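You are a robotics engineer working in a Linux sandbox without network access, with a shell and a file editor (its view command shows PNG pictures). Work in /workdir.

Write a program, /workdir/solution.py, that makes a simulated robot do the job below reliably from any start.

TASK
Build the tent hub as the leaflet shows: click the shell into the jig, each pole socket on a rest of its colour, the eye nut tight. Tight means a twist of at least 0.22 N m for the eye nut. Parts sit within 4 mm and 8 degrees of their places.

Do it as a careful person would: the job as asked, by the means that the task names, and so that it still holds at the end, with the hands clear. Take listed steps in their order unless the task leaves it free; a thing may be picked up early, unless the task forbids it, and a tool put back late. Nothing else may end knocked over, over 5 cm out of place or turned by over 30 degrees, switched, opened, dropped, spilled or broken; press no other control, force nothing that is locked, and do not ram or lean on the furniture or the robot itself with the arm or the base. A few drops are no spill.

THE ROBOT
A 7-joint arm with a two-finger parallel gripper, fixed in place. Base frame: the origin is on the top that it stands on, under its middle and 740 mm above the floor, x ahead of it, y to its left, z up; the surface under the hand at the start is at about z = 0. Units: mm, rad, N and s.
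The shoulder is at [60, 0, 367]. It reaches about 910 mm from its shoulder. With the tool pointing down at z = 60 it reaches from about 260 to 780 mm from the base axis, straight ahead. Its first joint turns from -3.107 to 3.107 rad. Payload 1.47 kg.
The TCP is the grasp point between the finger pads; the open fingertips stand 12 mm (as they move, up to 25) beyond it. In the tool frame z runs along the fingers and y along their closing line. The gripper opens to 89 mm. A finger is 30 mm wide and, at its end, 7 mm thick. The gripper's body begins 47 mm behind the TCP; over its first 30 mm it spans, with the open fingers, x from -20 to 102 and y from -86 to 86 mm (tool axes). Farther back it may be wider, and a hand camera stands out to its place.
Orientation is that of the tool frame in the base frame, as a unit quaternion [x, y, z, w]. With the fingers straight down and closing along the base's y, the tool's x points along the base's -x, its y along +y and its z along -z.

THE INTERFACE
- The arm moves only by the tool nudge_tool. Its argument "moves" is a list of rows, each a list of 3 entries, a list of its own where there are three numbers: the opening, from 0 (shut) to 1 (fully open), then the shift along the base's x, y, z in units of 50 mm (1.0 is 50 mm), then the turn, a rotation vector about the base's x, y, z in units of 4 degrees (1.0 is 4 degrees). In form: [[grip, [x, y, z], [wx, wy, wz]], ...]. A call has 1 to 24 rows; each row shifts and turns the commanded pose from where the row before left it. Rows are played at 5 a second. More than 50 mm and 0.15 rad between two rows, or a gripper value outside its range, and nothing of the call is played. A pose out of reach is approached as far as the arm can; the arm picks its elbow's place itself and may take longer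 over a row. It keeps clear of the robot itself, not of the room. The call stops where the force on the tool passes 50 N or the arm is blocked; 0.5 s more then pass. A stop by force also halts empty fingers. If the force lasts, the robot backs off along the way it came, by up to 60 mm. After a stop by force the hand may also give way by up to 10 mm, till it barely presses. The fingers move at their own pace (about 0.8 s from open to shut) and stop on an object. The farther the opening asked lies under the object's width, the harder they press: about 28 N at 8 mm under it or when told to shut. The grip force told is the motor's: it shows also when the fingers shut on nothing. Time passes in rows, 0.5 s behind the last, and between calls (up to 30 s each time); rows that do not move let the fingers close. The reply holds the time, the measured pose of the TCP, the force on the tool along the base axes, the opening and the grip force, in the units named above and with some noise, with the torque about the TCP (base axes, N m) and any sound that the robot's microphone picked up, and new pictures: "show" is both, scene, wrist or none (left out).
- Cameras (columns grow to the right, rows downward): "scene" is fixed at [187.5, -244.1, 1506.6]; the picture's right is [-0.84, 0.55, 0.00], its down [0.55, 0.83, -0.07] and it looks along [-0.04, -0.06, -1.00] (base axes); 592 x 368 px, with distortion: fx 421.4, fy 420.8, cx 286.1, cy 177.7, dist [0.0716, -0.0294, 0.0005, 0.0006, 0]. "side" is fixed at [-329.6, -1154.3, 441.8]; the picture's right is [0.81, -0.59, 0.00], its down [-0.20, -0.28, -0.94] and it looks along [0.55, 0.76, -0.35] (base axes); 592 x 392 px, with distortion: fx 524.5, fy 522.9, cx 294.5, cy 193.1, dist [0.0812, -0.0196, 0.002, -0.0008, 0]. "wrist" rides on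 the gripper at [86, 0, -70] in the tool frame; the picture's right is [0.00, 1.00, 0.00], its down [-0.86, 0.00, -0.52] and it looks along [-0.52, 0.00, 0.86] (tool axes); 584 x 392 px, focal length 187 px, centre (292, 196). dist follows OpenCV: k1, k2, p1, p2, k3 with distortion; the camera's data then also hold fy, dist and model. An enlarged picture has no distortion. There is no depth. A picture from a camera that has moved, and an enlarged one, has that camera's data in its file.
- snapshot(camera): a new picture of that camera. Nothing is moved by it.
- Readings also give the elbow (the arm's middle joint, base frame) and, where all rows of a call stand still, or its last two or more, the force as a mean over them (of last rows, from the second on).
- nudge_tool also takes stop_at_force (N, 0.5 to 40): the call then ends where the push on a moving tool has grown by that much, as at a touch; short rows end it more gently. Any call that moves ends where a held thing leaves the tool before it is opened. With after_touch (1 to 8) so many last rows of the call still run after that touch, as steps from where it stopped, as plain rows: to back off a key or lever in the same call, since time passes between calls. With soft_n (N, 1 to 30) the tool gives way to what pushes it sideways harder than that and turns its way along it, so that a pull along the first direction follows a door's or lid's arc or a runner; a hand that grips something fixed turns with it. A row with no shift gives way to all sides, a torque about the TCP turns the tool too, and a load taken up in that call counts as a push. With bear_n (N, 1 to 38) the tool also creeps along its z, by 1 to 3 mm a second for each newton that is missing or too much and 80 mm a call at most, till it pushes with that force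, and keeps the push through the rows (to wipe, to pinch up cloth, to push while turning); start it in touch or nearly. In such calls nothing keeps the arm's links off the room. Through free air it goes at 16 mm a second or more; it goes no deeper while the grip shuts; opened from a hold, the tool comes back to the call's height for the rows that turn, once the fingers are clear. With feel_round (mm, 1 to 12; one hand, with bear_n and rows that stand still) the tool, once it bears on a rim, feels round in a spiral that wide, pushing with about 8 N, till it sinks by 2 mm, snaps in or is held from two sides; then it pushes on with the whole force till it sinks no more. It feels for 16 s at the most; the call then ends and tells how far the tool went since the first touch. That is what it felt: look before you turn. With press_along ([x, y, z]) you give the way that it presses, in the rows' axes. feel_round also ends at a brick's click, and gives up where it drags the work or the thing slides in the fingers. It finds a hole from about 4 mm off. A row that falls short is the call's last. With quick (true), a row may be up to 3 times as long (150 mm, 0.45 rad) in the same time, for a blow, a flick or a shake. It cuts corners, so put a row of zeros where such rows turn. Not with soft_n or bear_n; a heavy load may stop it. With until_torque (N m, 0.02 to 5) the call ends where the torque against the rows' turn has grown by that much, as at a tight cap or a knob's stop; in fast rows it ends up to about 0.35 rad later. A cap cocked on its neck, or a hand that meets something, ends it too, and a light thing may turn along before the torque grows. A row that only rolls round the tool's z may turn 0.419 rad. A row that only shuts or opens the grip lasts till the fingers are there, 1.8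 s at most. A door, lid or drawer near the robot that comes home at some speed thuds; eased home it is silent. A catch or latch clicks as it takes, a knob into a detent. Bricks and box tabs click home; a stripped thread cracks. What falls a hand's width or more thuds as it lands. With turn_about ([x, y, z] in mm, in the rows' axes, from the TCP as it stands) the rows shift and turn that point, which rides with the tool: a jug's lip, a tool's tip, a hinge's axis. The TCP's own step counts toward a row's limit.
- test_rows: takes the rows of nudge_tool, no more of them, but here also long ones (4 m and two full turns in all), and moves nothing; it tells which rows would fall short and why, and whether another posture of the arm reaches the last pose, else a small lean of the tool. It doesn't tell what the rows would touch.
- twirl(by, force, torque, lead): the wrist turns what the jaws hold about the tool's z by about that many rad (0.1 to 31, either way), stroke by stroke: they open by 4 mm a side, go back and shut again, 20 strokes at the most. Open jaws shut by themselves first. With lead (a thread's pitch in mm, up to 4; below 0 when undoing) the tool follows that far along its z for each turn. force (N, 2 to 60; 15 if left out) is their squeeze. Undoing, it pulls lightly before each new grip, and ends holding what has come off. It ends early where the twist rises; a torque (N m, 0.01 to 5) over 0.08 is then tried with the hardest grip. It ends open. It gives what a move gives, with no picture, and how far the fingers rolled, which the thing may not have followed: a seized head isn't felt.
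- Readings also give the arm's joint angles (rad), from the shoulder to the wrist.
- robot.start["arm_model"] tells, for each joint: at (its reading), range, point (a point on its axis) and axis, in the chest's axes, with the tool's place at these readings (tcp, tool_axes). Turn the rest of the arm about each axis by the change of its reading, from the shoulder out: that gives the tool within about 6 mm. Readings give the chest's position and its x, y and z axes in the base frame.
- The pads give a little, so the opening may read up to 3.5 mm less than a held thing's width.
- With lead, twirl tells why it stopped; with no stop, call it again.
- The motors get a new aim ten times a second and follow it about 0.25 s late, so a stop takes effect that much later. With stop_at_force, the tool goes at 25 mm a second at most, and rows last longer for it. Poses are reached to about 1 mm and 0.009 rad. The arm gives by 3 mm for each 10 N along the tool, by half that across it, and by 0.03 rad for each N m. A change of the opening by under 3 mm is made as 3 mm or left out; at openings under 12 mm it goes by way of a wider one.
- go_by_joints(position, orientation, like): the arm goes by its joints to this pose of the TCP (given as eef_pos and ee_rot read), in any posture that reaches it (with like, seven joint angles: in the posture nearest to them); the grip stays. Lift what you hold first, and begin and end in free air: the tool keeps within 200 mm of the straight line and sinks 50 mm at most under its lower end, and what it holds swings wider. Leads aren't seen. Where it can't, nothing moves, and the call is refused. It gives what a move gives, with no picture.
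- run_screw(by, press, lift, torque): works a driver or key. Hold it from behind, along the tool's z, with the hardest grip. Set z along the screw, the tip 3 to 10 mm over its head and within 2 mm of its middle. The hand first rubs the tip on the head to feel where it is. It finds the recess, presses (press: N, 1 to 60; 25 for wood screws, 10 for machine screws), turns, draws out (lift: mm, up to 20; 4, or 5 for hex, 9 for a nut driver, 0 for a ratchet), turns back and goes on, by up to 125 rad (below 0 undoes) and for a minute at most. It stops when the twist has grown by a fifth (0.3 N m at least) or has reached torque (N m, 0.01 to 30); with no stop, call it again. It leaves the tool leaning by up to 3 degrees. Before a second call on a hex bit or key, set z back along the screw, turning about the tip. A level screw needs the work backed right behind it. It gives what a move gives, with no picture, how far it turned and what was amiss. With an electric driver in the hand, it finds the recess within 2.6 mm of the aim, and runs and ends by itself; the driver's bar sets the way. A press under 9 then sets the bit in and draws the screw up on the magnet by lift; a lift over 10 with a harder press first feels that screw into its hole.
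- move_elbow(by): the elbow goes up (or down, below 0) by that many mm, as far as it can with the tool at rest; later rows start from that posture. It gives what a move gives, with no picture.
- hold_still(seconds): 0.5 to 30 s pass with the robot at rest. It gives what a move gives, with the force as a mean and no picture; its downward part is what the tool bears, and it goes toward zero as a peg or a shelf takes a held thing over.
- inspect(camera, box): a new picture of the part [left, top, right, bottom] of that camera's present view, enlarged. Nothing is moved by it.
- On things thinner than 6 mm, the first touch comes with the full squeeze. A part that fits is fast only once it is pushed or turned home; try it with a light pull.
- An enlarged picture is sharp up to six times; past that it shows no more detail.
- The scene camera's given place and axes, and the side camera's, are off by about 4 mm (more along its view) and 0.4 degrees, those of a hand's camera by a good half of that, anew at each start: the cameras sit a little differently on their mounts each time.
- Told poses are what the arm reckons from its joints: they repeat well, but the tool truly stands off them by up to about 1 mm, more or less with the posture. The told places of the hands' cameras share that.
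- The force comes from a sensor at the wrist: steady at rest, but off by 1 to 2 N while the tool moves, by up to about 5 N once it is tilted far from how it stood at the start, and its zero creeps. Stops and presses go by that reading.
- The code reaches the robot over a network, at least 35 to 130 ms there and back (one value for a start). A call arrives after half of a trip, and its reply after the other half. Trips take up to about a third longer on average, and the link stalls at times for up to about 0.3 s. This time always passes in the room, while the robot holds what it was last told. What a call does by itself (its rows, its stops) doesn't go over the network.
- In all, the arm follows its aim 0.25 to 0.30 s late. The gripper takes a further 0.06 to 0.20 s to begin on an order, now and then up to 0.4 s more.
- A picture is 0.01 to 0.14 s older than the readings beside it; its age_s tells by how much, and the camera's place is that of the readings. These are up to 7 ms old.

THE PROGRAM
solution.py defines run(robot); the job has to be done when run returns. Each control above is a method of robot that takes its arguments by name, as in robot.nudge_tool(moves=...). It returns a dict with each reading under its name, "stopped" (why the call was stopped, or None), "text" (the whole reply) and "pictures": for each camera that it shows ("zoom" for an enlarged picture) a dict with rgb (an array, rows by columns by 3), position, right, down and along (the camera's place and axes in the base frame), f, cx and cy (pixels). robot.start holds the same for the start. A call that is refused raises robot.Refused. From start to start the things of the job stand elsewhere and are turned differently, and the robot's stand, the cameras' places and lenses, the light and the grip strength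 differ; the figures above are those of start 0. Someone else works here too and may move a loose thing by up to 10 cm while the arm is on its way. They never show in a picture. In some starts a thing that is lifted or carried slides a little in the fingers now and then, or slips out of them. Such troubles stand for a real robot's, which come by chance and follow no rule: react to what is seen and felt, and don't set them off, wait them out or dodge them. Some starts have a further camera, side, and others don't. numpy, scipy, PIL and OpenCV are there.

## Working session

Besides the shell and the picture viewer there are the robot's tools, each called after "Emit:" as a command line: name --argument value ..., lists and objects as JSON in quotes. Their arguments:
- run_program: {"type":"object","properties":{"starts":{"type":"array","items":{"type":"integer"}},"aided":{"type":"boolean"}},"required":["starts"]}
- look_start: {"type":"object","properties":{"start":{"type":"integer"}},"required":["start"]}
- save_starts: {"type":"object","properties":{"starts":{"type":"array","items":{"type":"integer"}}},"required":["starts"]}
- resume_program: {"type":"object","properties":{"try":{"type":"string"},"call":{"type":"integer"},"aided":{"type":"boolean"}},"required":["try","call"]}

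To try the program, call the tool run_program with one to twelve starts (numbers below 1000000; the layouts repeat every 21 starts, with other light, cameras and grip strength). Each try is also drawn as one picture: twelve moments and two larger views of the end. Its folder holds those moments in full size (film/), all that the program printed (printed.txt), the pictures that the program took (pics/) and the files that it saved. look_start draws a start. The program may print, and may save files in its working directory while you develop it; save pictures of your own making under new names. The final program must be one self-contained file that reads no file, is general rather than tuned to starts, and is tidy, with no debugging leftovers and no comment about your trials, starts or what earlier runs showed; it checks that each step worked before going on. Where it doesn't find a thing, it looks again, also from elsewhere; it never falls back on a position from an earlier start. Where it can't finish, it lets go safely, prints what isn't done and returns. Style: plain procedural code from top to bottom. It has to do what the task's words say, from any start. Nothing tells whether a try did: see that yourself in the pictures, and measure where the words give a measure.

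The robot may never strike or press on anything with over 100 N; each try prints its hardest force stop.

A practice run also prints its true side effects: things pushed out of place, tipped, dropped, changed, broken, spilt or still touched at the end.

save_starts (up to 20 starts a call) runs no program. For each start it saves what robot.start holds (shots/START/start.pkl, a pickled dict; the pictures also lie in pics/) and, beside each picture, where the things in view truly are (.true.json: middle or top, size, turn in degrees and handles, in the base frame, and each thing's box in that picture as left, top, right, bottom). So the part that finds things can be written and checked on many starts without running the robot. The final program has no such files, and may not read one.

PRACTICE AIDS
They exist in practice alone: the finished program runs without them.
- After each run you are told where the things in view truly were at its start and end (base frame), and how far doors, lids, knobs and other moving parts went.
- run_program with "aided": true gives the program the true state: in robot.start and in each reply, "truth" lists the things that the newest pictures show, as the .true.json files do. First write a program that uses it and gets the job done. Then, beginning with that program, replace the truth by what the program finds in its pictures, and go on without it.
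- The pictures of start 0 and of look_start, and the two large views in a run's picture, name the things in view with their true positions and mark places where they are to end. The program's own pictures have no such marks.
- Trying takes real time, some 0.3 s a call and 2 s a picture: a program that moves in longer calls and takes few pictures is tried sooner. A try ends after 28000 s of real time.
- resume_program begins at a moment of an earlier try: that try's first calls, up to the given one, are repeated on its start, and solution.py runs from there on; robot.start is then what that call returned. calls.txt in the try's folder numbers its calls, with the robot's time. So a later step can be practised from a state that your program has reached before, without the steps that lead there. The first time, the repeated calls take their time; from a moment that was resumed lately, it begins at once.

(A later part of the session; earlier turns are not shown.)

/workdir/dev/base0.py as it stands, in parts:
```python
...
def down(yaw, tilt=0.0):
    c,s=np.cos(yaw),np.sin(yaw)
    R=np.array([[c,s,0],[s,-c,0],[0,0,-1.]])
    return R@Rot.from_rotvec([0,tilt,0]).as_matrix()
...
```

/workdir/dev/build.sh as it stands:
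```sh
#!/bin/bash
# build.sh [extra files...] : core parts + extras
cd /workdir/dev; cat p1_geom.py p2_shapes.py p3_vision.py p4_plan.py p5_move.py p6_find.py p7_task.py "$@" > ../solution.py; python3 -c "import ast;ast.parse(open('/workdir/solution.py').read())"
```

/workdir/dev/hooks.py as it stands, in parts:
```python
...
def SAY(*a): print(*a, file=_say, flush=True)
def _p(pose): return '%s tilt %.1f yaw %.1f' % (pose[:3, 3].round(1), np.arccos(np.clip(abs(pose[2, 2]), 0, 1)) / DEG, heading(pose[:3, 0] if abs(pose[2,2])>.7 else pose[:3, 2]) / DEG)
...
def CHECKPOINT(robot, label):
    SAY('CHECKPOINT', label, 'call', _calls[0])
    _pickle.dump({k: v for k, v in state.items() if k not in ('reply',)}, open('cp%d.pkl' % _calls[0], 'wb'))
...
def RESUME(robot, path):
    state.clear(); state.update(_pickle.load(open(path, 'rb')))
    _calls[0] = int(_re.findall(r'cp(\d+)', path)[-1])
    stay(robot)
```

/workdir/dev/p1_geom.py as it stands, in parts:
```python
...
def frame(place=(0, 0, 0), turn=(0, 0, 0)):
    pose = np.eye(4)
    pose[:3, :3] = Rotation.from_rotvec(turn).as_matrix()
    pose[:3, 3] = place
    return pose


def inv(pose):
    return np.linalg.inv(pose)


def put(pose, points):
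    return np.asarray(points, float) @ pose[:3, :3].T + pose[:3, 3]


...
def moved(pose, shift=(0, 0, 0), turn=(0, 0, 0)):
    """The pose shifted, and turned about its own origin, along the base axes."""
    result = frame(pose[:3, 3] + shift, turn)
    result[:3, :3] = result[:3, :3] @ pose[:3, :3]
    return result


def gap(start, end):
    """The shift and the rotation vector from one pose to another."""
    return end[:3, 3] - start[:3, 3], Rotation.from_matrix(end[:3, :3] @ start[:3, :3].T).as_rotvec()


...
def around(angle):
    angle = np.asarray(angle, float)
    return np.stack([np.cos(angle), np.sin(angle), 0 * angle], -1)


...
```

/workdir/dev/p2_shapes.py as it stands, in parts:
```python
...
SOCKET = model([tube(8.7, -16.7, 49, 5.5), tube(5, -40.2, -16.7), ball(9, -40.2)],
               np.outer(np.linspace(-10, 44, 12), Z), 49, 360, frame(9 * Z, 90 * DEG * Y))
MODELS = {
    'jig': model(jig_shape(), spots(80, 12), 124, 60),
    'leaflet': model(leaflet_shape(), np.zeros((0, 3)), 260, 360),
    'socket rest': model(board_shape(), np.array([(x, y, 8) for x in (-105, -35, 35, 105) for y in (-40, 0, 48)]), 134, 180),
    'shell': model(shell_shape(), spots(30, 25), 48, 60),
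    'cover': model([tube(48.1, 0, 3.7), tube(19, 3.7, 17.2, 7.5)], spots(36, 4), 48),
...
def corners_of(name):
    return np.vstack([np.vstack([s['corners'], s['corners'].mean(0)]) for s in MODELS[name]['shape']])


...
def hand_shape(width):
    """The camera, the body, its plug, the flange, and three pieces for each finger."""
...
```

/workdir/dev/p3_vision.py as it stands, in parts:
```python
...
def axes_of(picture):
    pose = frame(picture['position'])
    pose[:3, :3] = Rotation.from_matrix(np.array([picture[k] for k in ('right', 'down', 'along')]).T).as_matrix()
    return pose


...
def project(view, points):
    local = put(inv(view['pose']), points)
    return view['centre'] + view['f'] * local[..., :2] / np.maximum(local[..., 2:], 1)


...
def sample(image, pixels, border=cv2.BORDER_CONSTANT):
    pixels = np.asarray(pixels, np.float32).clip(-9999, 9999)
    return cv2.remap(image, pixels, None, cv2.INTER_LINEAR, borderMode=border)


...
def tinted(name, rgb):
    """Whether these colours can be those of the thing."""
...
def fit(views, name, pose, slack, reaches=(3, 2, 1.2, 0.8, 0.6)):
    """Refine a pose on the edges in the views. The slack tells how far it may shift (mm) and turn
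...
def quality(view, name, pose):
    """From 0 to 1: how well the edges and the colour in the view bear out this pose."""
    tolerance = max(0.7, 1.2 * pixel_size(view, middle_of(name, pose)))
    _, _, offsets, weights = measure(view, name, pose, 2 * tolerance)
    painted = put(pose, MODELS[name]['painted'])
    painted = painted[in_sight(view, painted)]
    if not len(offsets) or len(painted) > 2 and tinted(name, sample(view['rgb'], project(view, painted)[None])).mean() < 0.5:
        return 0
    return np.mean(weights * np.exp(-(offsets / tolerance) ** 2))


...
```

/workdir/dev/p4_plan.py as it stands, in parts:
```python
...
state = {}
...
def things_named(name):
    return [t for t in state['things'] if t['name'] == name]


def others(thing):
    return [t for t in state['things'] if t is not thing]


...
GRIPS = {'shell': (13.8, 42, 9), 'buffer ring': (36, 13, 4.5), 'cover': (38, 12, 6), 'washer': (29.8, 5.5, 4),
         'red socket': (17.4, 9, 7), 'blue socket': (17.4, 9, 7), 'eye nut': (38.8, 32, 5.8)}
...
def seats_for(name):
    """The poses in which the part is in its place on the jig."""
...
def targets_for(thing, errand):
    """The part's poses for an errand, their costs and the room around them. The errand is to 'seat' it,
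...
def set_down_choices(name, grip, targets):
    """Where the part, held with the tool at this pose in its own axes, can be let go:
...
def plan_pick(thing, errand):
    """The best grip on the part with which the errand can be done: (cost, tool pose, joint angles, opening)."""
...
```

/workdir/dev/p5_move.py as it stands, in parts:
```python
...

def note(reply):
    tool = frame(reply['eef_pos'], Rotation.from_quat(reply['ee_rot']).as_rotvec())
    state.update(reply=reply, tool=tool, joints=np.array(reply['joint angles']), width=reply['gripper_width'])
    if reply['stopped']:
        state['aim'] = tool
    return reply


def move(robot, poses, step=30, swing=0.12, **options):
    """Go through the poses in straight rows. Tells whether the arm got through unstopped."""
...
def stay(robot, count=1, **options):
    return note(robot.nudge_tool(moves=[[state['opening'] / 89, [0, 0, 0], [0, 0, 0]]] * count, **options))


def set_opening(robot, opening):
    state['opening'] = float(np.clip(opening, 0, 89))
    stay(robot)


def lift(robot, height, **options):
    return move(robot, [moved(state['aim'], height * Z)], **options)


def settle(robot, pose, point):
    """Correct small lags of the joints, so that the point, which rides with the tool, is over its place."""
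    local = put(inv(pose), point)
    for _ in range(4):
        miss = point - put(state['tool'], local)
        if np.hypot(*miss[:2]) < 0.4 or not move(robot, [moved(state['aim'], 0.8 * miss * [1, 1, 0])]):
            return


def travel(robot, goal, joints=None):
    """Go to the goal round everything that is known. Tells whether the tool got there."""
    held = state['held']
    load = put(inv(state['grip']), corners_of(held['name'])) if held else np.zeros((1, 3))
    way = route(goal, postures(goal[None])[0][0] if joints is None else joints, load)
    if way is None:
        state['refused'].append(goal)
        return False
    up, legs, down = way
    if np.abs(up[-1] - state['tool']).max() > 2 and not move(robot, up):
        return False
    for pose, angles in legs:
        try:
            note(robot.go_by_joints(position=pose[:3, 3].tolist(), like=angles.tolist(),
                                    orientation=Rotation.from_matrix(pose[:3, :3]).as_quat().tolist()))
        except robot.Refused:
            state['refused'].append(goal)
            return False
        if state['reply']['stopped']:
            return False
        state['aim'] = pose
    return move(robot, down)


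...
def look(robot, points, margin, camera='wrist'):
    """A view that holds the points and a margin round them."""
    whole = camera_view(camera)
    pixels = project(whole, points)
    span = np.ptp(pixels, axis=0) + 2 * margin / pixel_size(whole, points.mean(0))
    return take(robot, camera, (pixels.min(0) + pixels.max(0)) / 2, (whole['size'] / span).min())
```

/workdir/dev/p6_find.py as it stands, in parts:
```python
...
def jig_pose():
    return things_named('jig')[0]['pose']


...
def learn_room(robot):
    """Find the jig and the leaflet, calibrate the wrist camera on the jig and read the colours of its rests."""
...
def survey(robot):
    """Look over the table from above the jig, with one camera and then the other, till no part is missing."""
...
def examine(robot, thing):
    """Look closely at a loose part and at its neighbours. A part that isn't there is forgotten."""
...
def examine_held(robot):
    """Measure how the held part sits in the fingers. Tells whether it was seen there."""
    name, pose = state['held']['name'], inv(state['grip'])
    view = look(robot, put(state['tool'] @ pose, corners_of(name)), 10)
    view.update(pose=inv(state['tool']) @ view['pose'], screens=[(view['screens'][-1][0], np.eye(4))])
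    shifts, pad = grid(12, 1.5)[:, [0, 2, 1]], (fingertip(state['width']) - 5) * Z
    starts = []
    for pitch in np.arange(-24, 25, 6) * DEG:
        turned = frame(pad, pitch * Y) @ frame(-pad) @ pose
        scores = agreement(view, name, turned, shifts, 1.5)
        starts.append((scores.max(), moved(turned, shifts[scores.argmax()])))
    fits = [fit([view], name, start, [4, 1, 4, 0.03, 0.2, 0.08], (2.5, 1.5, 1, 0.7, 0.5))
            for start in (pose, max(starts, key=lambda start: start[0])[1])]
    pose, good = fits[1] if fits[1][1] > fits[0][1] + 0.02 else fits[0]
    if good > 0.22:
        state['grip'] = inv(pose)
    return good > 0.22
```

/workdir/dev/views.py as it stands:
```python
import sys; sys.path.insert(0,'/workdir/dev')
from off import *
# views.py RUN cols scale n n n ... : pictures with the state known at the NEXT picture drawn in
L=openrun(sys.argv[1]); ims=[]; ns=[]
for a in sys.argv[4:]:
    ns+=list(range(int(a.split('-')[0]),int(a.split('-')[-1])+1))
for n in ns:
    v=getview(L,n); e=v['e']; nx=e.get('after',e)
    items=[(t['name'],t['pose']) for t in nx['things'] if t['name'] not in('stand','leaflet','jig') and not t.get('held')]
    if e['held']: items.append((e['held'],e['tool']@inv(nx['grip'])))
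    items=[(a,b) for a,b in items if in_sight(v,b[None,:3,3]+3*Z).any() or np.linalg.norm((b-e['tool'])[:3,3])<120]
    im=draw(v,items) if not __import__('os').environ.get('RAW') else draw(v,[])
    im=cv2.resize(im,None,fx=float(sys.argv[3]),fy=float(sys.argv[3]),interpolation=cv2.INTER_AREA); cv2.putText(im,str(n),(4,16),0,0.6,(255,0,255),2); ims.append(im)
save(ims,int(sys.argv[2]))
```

View /workdir/pics/a.png

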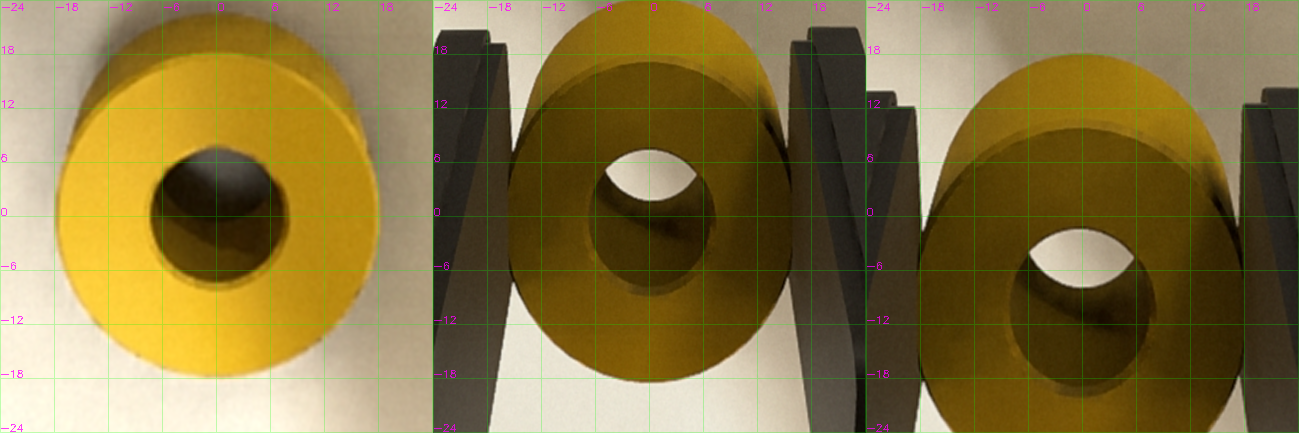

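```bash
cd /workdir
python3 - <<'EOF'
def sub(p,a,b):
    s=open(p).read(); assert a in s,(p,a); open(p,'w').write(s.replace(a,b))
sub('dev/p5_move.py',"tool = frame(reply['eef_pos'], Rot","tool = frame(reply['eef_pos'] + state['bias'], Rot")
sub('dev/p5_move.py',"position=pose[:3, 3].tolist()","position=(pose[:3, 3] - state['bias']).tolist()")
sub('dev/p2_shapes.py',"np.outer(np.linspace(-10, 44, 12), Z), 49,","5 * around(np.arange(12) * 1.1) + np.outer(np.linspace(-10, 44, 12), Z), 49,")
sub('dev/p3_vision.py',"if not len(offsets) or len(painted) > 2 and tinted(name, sample(view['rgb'], project(view, painted)[None])).mean() < 0.5:\n        return 0",
"if not len(offsets):\n        return 0\n    if len(painted) > 2 and not view.get('in hand') and tinted(name, sample(view['rgb'], project(view, painted)[None])).mean() < 0.5:\n        return 0")
sub('dev/p6_find.py',"    view.update(pose=inv(state['tool']) @ view['pose'], screens=[(view['screens'][-1][0], np.eye(4))])\n",
"""    stretch = np.diag([1, GRIPS[name][0] / state['width'] if name == 'buffer ring' else 1, 1, 1])
    view.update({'pose': stretch @ state['mount'] @ state['fix']['wrist'], 'in hand': True,
                 'screens': [(hand_shape(state['width'])[1:], stretch)]})
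""")
EOF
cat > dev/p7_task.py <<'EOF'


# ---------------------------------------------------------------- handling the parts

HOVER = 58
# How high over its place a part is lined up, just before it can meet anything.
ENTRY = {'shell': 12, 'buffer ring': 46, 'red socket': 20, 'blue socket': 20, 'cover': 37, 'washer': 19, 'eye nut': 12}


def holding():
    return state['held'] is not None and abs(state['width'] - state['held_width']) < 5 and state['reply']['grasp_force'] > 3


def grasp(robot, thing, width):
    """Shut the fingers on the part between them. Tells whether it is there."""
    name = thing['name']
    set_opening(robot, width - 2.5 if name == 'buffer ring' else 0)
    part = inv(state['tool']) @ thing['pose']
    part[1, 3] -= put(part, GRIPS[name][1] * Z)[1]
    state.update(held=thing, held_width=width, grip=inv(part))
    if not holding():
        state['held'] = None
    return holding()


def pick(robot, thing, errand):
    """Go over a part, look at it closely and take it. Tells whether it is in the hand."""
    seen = False
    for _ in range(5):
        _, pose, joints, opening = plan_pick(thing, errand)
        if pose is None:
            return False
        hover = moved(pose, HOVER * Z)
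        shift, turn = gap(state['tool'], hover)
        state['opening'] = opening
        if seen and np.linalg.norm(shift) < 45 and np.linalg.norm(turn) < 0.5:
            break
        if travel(robot, hover, joints):
            stay(robot)
            seen = examine(robot, thing)
            if not seen:
                return False
    else:
        return False
    move(robot, [hover])
    if abs(state['width'] - opening) > 1.5:
        stay(robot)
    if move(robot, [moved(pose, 20 * Z)], 10, stop_at_force=6) and not lift(robot, pose[2, 3] - state['tool'][2, 3], step=3, stop_at_force=5):
        lift(robot, 1)
    if state['tool'][2, 3] < pose[2, 3] + 4 and grasp(robot, thing, GRIPS[thing['name']][0]):
        lift(robot, 35, step=10)
        return holding()
    set_opening(robot, opening)
    lift(robot, HOVER)
    return False


def let_go(robot):
    """Open the fingers and draw them up, noting where the part was left."""
    state['held']['pose'] = state['tool'] @ inv(state['grip'])
    state['held'] = None
    set_opening(robot, state['held_width'] + 8)
    lift(robot, HOVER, step=12)


def carry(robot, errand):
    """Bring the held part over its target and measure it there. Gives the target, or None."""
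    thing = state['held']
    targets, looked = targets_for(thing, errand), False
    for _ in range(5):
        choices = set_down_choices(thing['name'], state['grip'], targets)
        if not choices or not holding():
            return None
        _, target, joints = min(choices, key=lambda choice: choice[0] + 0.5 * abs(choice[2][6] - state['joints'][6]))
        hover = moved(target @ state['grip'], HOVER * Z)
        shift, turn = gap(state['tool'], hover)
        if looked and np.linalg.norm(shift) < 25 and np.linalg.norm(turn) < 0.3:
            return target
        looked = travel(robot, hover, joints) and holding()
        if looked:
            examine_held(robot)
    return None


def height_over(target):
    return (state['tool'] @ inv(state['grip']) - target)[2, 3]


def set_down(robot, target, entry):
    """Line the held part up at the entry height and lower it till it touches."""
    pose = target @ state['grip']
    above = moved(pose, entry * Z)
    move(robot, [moved(pose, HOVER * Z)])
    if move(robot, [above], 10, stop_at_force=8):
        settle(robot, above, target[:3, 3] + entry * Z)
        lift(robot, -entry - 3, step=2.2, stop_at_force=4)


def feel_for_hole(robot):
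    """Let the held part, which bears on a rim, find its way down."""
    stay(robot, 2, bear_n=8, feel_round=3)


def begin(robot):
    start, wrist = robot.start, robot.start['pictures']['wrist']
    state.clear()
    state['bias'] = np.zeros(3)
    note(start)
    state['bias'] = wrist['position'] - put(state['tool'], WRIST_CAMERA)
    note(start)
    state.update(arm=start['arm_model'], chest=frame(start['chest position']), aim=state['tool'], opening=89.0,
                 held=None, refused=[], doubted=[], table=[], things=[dict(name='stand', pose=np.eye(4))],
                 cameras=start['pictures'], fix={camera: np.eye(4) for camera in start['pictures']},
                 mount=inv(state['tool']) @ axes_of(wrist))
EOF
python3 - <<'EOF'
def sub(p,a,b):
    s=open(p).read(); assert a in s,(p,a); open(p,'w').write(s.replace(a,b))
sub('/workdir/dev/p5_move.py',"def note(reply):","WRIST_CAMERA = (85.7, 0, -69.8)\n\n\ndef note(reply):")
sub('/workdir/dev/p5_move.py',"""    for _ in range(4):
        miss = point - put(state['tool'], local)
        if np.hypot(*miss[:2]) < 0.4 or not move(robot, [moved(state['aim'], 0.8 * miss * [1, 1, 0])]):""","""    for _ in range(3):
        miss = point - put(state['tool'], local)
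        if np.hypot(*miss[:2]) < 0.5 or not move(robot, [moved(state['aim'], 0.6 * miss * [1, 1, 0])]):""")
EOF
cat > dev/x4.py <<'EOF'

def check(robot,thing,seat):
    name=thing['name']
    view=look(robot,put(seat,corners_of(name)),20)
    view['screens']+=[(MODELS[t['name']]['shape'],t['pose']) for t in others(thing) if t.get('seated')]
    pose,good=fit([view],name,seat,[3,3,3,.05,.05,.05],(4,3,2,1.2,.8))
    SAY('CHECK',name,'q %.2f'%good,_p(pose),'off',(pose-seat)[:3,3].round(1))
    return pose
def do(robot,name):
    left=[t for t in things_named(name) if not t.get('seated')]
    thing=min(left,key=lambda t:plan_pick(t,'seat')[0])
    for i in range(2):
        if pick(robot,thing,'seat'): break
    else: raise RuntimeError('pick')
    examine_held(robot)
    target=carry(robot,'seat')
    CHECKPOINT(robot,name+' over')
    set_down(robot,target,ENTRY[name]); SAY('LEFT',name,height_over(target), 'part',_p(state['tool']@inv(state['grip'])))
    if name=='shell':
        lift(robot,-12,step=1,stop_at_force=30)
        lift(robot,state['tool'][2,3]-state['aim'][2,3])
        lift(robot,6,step=1,stop_at_force=5)
        examine_held(robot); SAY('part',_p(state['tool']@inv(state['grip'])))
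    elif height_over(target)>3 and 'socket' not in name:
        feel_for_hole(robot)
        SAY('LEFT',name,height_over(target), 'part',_p(state['tool']@inv(state['grip'])))
    let_go(robot); state['aim']=state['tool']
    if name=='buffer ring': target=seats_for(name)[0]
    SAY('TARGET',_p(target))
    p=check(robot,thing,target); thing['seated']=True; thing['pose']=target
    if name=='shell': jig_pose()[:2,3]=p[:2,3]; thing['pose'][:2,3]=p[:2,3]
    CHECKPOINT(robot,name+' done')
def run(robot):
    begin(robot); SAY(state['bias'])
    learn_room(robot); survey(robot)
    for name in ['shell','buffer ring']+['red socket']*2+['blue socket']*4+['cover','washer']:
        do(robot,name)
EOF
dev/build.sh x4.py hooks.py
```

```text
(no output)
```

Emit:
run_program --starts '[1]'

```text
start 1: the program crashed; ended at 195 s after 102 calls; force stops 0; side effects: none; picture: runs/015_start1/film.png
truly, at the start (base frame, mm): buffer ring middle [621.0, -496.0, 9.0], turned -28.0 degrees; blue pole socket middle [130.0, 288.0, 9.0], turned 5.0 degrees; blue pole socket middle [316.0, -130.0, 9.0], turned 90.0 degrees; blue pole socket middle [288.0, 154.0, 17.0], turned -135.0 degrees; blue pole socket middle [267.0, -65.0, 9.0], turned 170.0 degrees; red pole socket middle [238.0, 160.0, 17.0], turned 45.0 degrees; red pole socket middle [468.0, 85.0, 9.0], turned 23.0 degrees; hub cover middle [697.0, -178.0, 9.0], turned -77.0 degrees; thick washer middle [836.0, -228.0, 4.0], turned -169.0 degrees; hub shell middle [376.0, -263.0, 33.0], turned -16.0 degrees; eye nut middle [672.0, -342.0, 9.0], turned -102.0 degrees; socket rest middle [283.0, 120.0, 9.0], turned -45.0 degrees; leaflet middle [699.0, 105.0, 133.0], turned -44.0 degrees
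truly, at the end (base frame, mm): buffer ring middle [488.0, -78.0, 26.0], turned 1.0 degrees; blue pole socket middle [130.0, 288.0, 9.0], turned 5.0 degrees; blue pole socket middle [316.0, -130.0, 9.0], turned 90.0 degrees; blue pole socket middle [288.0, 155.0, 17.0], turned -135.0 degrees; blue pole socket middle [267.0, -65.0, 9.0], turned 170.0 degrees; red pole socket middle [378.0, 64.0, 19.0], turned -84.0 degrees; red pole socket middle [471.0, -144.0, 26.0], turned -105.0 degrees; hub cover middle [697.0, -178.0, 9.0], turned -77.0 degrees; thick washer middle [836.0, -228.0, 4.0], turned -169.0 degrees; hub shell middle [488.0, -78.0, 38.0], turned 15.0 degrees; eye nut middle [672.0, -342.0, 9.0], turned -102.0 degrees; socket rest middle [283.0, 120.0, 9.0], turned -45.0 degrees; leaflet middle [699.0, 105.0, 133.0], turned -44.0 degrees
Traceback (most recent call last):
  File "solution.py", line 1309, in run
    _run(_Robot(robot))
    ~~~~^^^^^^^^^^^^^^^
  File "solution.py", line 1240, in run
    do(robot,name)
    ~~^^^^^^^^^^^^
  File "solution.py", line 1221, in do
    set_down(robot,target,ENTRY[name]); SAY('LEFT',name,height_over(target), 'part',_p(state['tool']@inv(state['grip'])))
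    ~~~~~~~~^^^^^^^^^^^^^^^^^^^^^^^^^^
  File "solution.py", line 1180, in set_down
    pose = target @ state['grip']
           ~~~~~~~^~~~~~~~~~~~~~~
ValueError: matmul: Input operand 0 does not have enough dimensions (has 0, gufunc core with signature (n?,k),(k,m?)->(n?,m?) requires 1)
```

```bash
cd /workdir; sed -n '1p;/learn_room/p;/plan_pick shell/,$p' runs/015_start1/trace.txt | cut -c1-210
```

```text
[-0.1 -1.1  0. ]
  > learn_room jig [488.  -78.7   0. ] tilt 0.0 yaw 15.2 fix [ 1.5 -0.1  1.1] ['blue socket', 'blue socket', 'blue socket', 'red socket', 'red socket', 'blue socket'] (17.3s)
  > plan_pick shell seat cost 1.8 [ 377.2 -263.9   58.2] tilt 0.0 yaw -16.1 op 25.8 (0.3s)
  > plan_pick shell seat cost 1.8 [ 377.2 -263.9   58.2] tilt 0.0 yaw -16.1 op 25.8 (0.3s)
33 go_by   t89 [ 377.1 -263.   115.9] F [0.4, 0.1, 0.1] T 0.0 w 88.8 0.0 [-0.67  0.24 -0.02  2.46  0.02  0.44 -0.43]  
34 nudge 1  t91 [ 377.  -262.6  115.8] F [0.5, 0.1, 0.1] T 0.0 w 26.1 0.0   mean force: [0.35, 0.11, 0.08]
35 picture 21 wrist zoom 2.2
  > refit shell q 0.54 [ 377.4 -264.9   -0. ] tilt 0.1 yaw 43.9 moved [ 0.2 -0.9 -0. ] (0.8s)
  > refit blue socket q 0.52 [ 315.5 -131.5    9. ] tilt 90.0 yaw 90.5 moved [-0.6  0.   0. ] (0.0s)
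  > plan_pick shell seat cost 1.8 [ 377.4 -264.9   58.2] tilt 0.0 yaw -16.1 op 25.8 (0.4s)
36 nudge 1  t93 [ 377.5 -264.   115.7] F [0.3, 0.1, 0.1] T -0.01 w 26.1 0.1   
37 nudge 4 {'stop_at_force': 6} t95 [ 376.9 -264.1   78.8] F [0.3, 0.1, 0.0] T 0.0 w 26.1 0.0   
38 nudge 7 {'stop_at_force': 5} t97 [ 377.3 -264.    57.6] F [0.3, 0.1, 0.2] T 0.01 w 26.1 0.0   
39 nudge 1  t99 [ 377.2 -264.    57.6] F [0.4, 0.0, 0.4] T 0.0 w 13.5 28.1   mean force: [0.3, 0.04, 0.34]
40 nudge 4  t100 [ 377.2 -263.7   92.5] F [0.6, 0.1, -1.2] T -0.01 w 13.5 27.3   
41 picture 22 wrist zoom 2.5
  > examine_held shell True [-0.1  0.2 58.6] change [-0.3  0.1  1. ] turn [ 0.1  0.  -0.1] q 0.59 (0.2s)
42 go_by   t103 [487.3 -78.8 120. ] F [0.3, 0.0, -1.2] T 0.0 w 13.5 28.1 [-0.18  0.28  0.    2.38  0.    0.49 -0.45]  
43 picture 23 wrist zoom 2.5
  > examine_held shell True [-0.   0.2 58.7] change [ 0.1 -0.   0.1] turn [0.1 0.2 0. ] q 0.55 (0.2s)
CHECKPOINT shell over call 43
44 nudge 1  t105 [487.8 -77.8 121.2] F [0.3, -0.1, -1.0] T 0.0 w 13.5 28.0   
45 nudge 5 {'stop_at_force': 8} t107 [488.6 -77.4  75. ] F [0.3, 0.1, -1.1] T 0.0 w 13.5 27.8   
46 nudge 7 {'stop_at_force': 4} t110 [489.  -77.5  63.9] F [0.7, 0.2, 0.2] T 0.02 w 13.5 27.3  stopped in row 7: the force on the tool changed by as much a 
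LEFT shell 1.0401324361328212 part [488.8 -78.7   5.2] tilt 0.3 yaw 75.1
47 nudge 12 {'stop_at_force': 30} t112 [489.1 -77.6  62.5] F [-7.9, 1.3, 24.1] T 0.01 w 13.5 28.4   heard: snap
48 nudge 1  t113 [489.1 -77.6  62.5] F [2.9, -0.6, -0.7] T -0.02 w 13.5 27.7   
49 nudge 6 {'stop_at_force': 5} t115 [489.1 -77.6  62.5] F [0.8, 0.0, 0.7] T 0.01 w 13.5 27.4  stopped in row 3: the force on the tool changed by as much a 
50 picture 24 wrist zoom 2.5
  > examine_held shell True [-0.   0.2 58.5] change [-0.   0.  -0.2] turn [-0. -0. -0.] q 0.58 (0.2s)
part [489.  -78.8   4. ] tilt 0.3 yaw 75.2
51 nudge 1  t116 [488.3 -77.1  62.2] F [0.3, 0.2, -0.1] T 0.0 w 22.1 0.1   mean force: [0.61, 0.06, 0.03]
52 nudge 5  t118 [487.6 -76.9 120.3] F [0.3, 0.0, 0.1] T 0.01 w 22.1 0.0   
TARGET [488.  -78.7   4.2] tilt 0.0 yaw 75.2
53 picture 25 wrist zoom 2.8
CHECK shell q 0.57 [489.  -78.6   4.4] tilt 0.2 yaw 75.2 off [1.1 0.1 0.2]
CHECKPOINT shell done call 53
  > plan_pick buffer ring seat cost 6.5 [ 621.8 -498.7   36. ] tilt 14.0 yaw -70.0 op 48 (0.4s)
  > plan_pick buffer ring seat cost 6.5 [ 621.8 -498.7   36. ] tilt 14.0 yaw -70.0 op 48 (0.3s)
54 go_by   t121 [ 621.9 -498.2   93.9] F [0.7, 0.0, 0.6] T -0.02 w 22.1 0.0 [-0.65  1.19 -0.1   0.93 -0.04  0.82  0.57]  
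55 nudge 1  t123 [ 621.9 -497.1   94.1] F [0.3, -0.3, 0.6] T -0.01 w 47.9 0.0   mean force: [0.23, -0.24, 0.53]
56 picture 26 wrist zoom 3.3
  > refit buffer ring q 0.71 [ 620.6 -497.3   -0.1] tilt 0.5 yaw 0.2 moved [-1.   0.5 -0. ] (0.1s)
  > plan_pick buffer ring seat cost 6.5 [ 620.8 -498.1   36. ] tilt 14.0 yaw -69.9 op 48 (0.3s)
57 nudge 1  t124 [ 621.1 -497.1   94.5] F [0.2, -0.4, 0.4] T 0.0 w 47.9 0.1   
58 nudge 4 {'stop_at_force': 6} t127 [ 621.1 -497.1   56.2] F [0.5, -0.4, 0.8] T 0.0 w 47.9 0.1   
59 nudge 7 {'stop_at_force': 5} t129 [ 620.7 -496.9   35.8] F [0.3, -0.2, 0.4] T 0.0 w 47.9 0.1   
60 nudge 1  t130 [ 620.7 -497.    35.9] F [0.4, -0.1, 0.9] T -0.01 w 35.3 4.3   mean force: [0.36, -0.12, 0.67]
61 nudge 4  t131 [ 620.8 -496.8   70.3] F [0.3, -0.2, 0.1] T -0.01 w 35.3 4.3   
62 picture 27 wrist zoom 4.5
  > examine_held buffer ring True [-9.   0.3 35. ] change [0.4 0.2 0.2] turn [-0.6  2.3 -1.2] q 0.74 (0.1s)
63 go_by   t135 [489.5 -78.5 121.2] F [0.6, -0.2, 0.2] T 0.0 w 35.3 4.5 [ 0.18  0.25 -0.34  2.53 -0.11  0.18  0.69]  
64 picture 28 wrist zoom 4.5
  > examine_held buffer ring True [-8.5  0.3 34.6] change [ 0.5  0.  -0.5] turn [ 0.2 -1.7  0.4] q 0.72 (0.1s)
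CHECKPOINT buffer ring over call 64
65 nudge 1  t136 [489.4 -78.  120.9] F [0.3, -0.1, 0.3] T -0.01 w 35.3 4.7   
66 nudge 2 {'stop_at_force': 8} t137 [489.5 -77.5 108.5] F [0.5, -0.2, 0.3] T -0.01 w 35.3 4.3   
67 nudge 1  t138 [489.4 -77.5 108.5] F [0.4, 0.0, 0.1] T -0.02 w 35.3 4.4   
68 nudge 23 {'stop_at_force': 4} t143 [488.9 -78.   60.5] F [0.3, -0.4, 0.4] T 0.0 w 36.0 6.4   
LEFT buffer ring -1.805715288680016 part [488.9 -79.   24.9] tilt 0.1 yaw 30.1
69 nudge 1  t144 [488.9 -78.   60.4] F [0.3, -0.1, 0.4] T 0.0 w 44.6 0.0   mean force: [0.33, -0.13, 0.35]
70 nudge 5  t146 [487.7 -77.1 118.1] F [0.4, 0.0, -0.1] T -0.01 w 44.6 0.1   
TARGET [489.  -78.6  18.2] tilt 0.0 yaw 15.2
71 picture 29 wrist zoom 5.0
CHECK buffer ring q 0.77 [488.6 -78.7  18.6] tilt 0.7 yaw 15.2 off [-0.5 -0.1  0.4]
CHECKPOINT buffer ring done call 71
  > plan_pick red socket seat cost 3.2 [471.1  86.   27.2] tilt 0.0 yaw 23.1 op 29.4 (0.6s)
  > plan_pick red socket seat cost 5.3 [238.7 158.4  37. ] tilt 7.0 yaw 48.7 op 29.4 (0.5s)
  > plan_pick red socket seat cost 3.2 [471.1  86.   27.2] tilt 0.0 yaw 23.1 op 29.4 (0.6s)
72 go_by   t150 [471.3  86.9  85.2] F [0.3, -0.1, 0.1] T 0.0 w 44.6 0.0 [ 0.21  0.35 -0.    2.43 -0.    0.36 -0.19]  
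73 nudge 1  t151 [471.3  87.   85.2] F [0.3, 0.0, 0.3] T 0.0 w 29.0 0.1   mean force: [0.33, -0.06, 0.17]
74 picture 30 wrist zoom 2.2
  > refit red socket q 0.57 [468.   84.4   9. ] tilt 90.0 yaw 23.0 moved [1.4 0.3 0.1] (0.3s)
  > plan_pick red socket seat cost 3.4 [470.3  85.4  29. ] tilt 7.0 yaw 23.0 op 29.4 (0.7s)
75 nudge 2  t153 [469.7  86.6  86.9] F [0.3, 0.1, -0.1] T 0.0 w 29.0 0.0   
76 nudge 4 {'stop_at_force': 6} t155 [470.5  86.5  48.9] F [0.4, 0.0, 0.2] T 0.01 w 29.0 0.1   
77 nudge 7 {'stop_at_force': 5} t157 [470.7  86.7  29.5] F [0.3, 0.2, 0.4] T 0.0 w 29.0 0.1   
78 nudge 1  t158 [470.7  86.7  29.4] F [0.3, 0.4, 0.4] T 0.0 w 18.2 28.3   mean force: [0.34, 0.22, 0.44]
79 nudge 4  t160 [470.   86.5  64.1] F [0.5, -0.2, -0.2] T 0.01 w 18.2 28.0   
80 picture 31 wrist zoom 2.4
  > examine_held red socket True [-5.3  0.1 20.3] change [0.1 0.1 0.4] turn [-0.  -0.3 -0.2] q 0.67 (0.1s)
81 nudge 2  t162 [469.5  86.4 124. ] F [0.4, 0.1, -0.6] T 0.02 w 18.2 27.3   
82 go_by   t165 [ 470.8 -147.9  124. ] F [0.1, 0.1, -0.1] T 0.0 w 18.2 28.0 [-0.12  0.28 -0.2   2.38 -0.1   0.49  1.61]  
83 nudge 1  t166 [ 470.6 -147.5  104.6] F [0.2, -0.3, 0.1] T 0.0 w 18.2 27.8   
84 picture 32 wrist zoom 2.4
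  > examine_held red socket True [-5.5  0.1 20.6] change [-0.1  0.   0.4] turn [ 0.  -0.1 -0.1] q 0.65 (0.1s)
CHECKPOINT red socket over call 84
85 nudge 1  t167 [ 470.3 -147.5  105.4] F [0.3, -0.3, 0.0] T 0.0 w 18.2 28.2   
86 nudge 4 {'stop_at_force': 8} t169 [ 470.8 -147.7   67.5] F [0.1, 0.2, 0.0] T 0.01 w 18.2 28.1   
87 nudge 11 {'stop_at_force': 4} t172 [ 470.6 -147.5   47.3] F [-0.2, 0.3, 0.5] T 0.03 w 18.2 27.5  stopped in row 11: the force on the tool changed by as much  
LEFT red socket 0.23445744782933176 part [ 471.1 -145.4   26.2] tilt 88.5 yaw -104.8
88 nudge 1  t173 [ 470.6 -147.5   47.3] F [0.2, 0.0, 0.4] T 0.0 w 24.8 0.0   mean force: [0.08, 0.11, 0.38]
89 nudge 5  t175 [ 470.5 -147.5  104.8] F [0.2, -0.1, 0.2] T 0.0 w 24.8 0.0   
TARGET [ 471.5 -145.4   26. ] tilt 88.5 yaw -104.8
90 picture 33 wrist zoom 2.8
CHECK red socket q 0.58 [ 471.3 -145.2   26.2] tilt 89.7 yaw -104.7 off [-0.2  0.2  0.2]
CHECKPOINT red socket done call 90
  > plan_pick red socket seat cost 5.7 [238.7 158.4  37. ] tilt 7.0 yaw 48.7 op 29.4 (0.7s)
  > plan_pick red socket seat cost 5.7 [238.7 158.4  37. ] tilt 7.0 yaw 48.7 op 29.4 (0.6s)
91 nudge 1  t177 [ 470.4 -147.5  110. ] F [0.2, -0.1, 0.2] T -0.01 w 28.7 0.1   
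92 go_by   t180 [238.2 159.4 109.8] F [0.2, -0.1, 0.1] T 0.0 w 28.7 0.0 [ 0.78 -0.14 -0.06  2.96 -0.05  0.45 -0.08]  
93 nudge 1  t181 [238.9 159.6  94.7] F [0.0, 0.0, 0.4] T 0.0 w 28.7 0.0   
94 nudge 1  t182 [238.6 159.3  94.8] F [0.0, 0.0, 0.2] T 0.0 w 28.7 0.1   mean force: [0.05, -0.03, 0.32]
95 picture 34 wrist zoom 2.1
  > refit red socket q 0.53 [237.8 159.8  17. ] tilt 89.9 yaw 45.1 moved [-0.   2.5 -0. ] (0.2s)
  > refit socket rest q 0.39 [283.7 119.7  -0. ] tilt 0.0 yaw -44.7 moved [ 1.5  1.4 -0. ] (0.6s)
  > refit blue socket q 0.54 [288.9 154.5  16.9] tilt 89.9 yaw -134.4 moved [-0.4  2.9 -0. ] (0.0s)
  > plan_pick red socket seat cost 5.6 [244.8 166.9  35.3] tilt 0.0 yaw 45.1 op 29.4 (0.6s)
96 nudge 2  t185 [245.2 168.2  93.6] F [0.1, 0.0, 0.1] T 0.0 w 28.7 0.1   
97 nudge 4 {'stop_at_force': 6} t187 [244.5 168.3  55. ] F [0.3, -0.1, -0.2] T 0.0 w 28.7 0.1   
98 nudge 7 {'stop_at_force': 5} t189 [244.8 168.   35.3] F [0.3, 0.1, 0.1] T -0.01 w 28.7 0.1   
99 nudge 1  t190 [244.8 167.9  35.3] F [0.3, 0.1, 0.4] T -0.01 w 18.2 28.2   mean force: [0.29, 0.06, 0.34]
100 nudge 4  t192 [244.5 167.8  70.6] F [0.4, 0.1, -0.4] T 0.01 w 18.2 28.2   
101 picture 35 wrist zoom 2.6
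  > examine_held red socket True [-10.5   0.1  18.9] change [-0.7  0.1  0.6] turn [-0.  -0.4 -0.2] q 0.62 (0.1s)
102 go_by   t195 [387.4  19.5  89.2] F [0.4, -1.5, 0.4] T 0.0 w 0.0 22.5 [0.02 0.16 0.04 2.71 0.04 0.33 1.64] the held thing left the tool; the commanded pose is now the  stopped: the held thing left the tool; 
CHECKPOINT red socket over call 102
```

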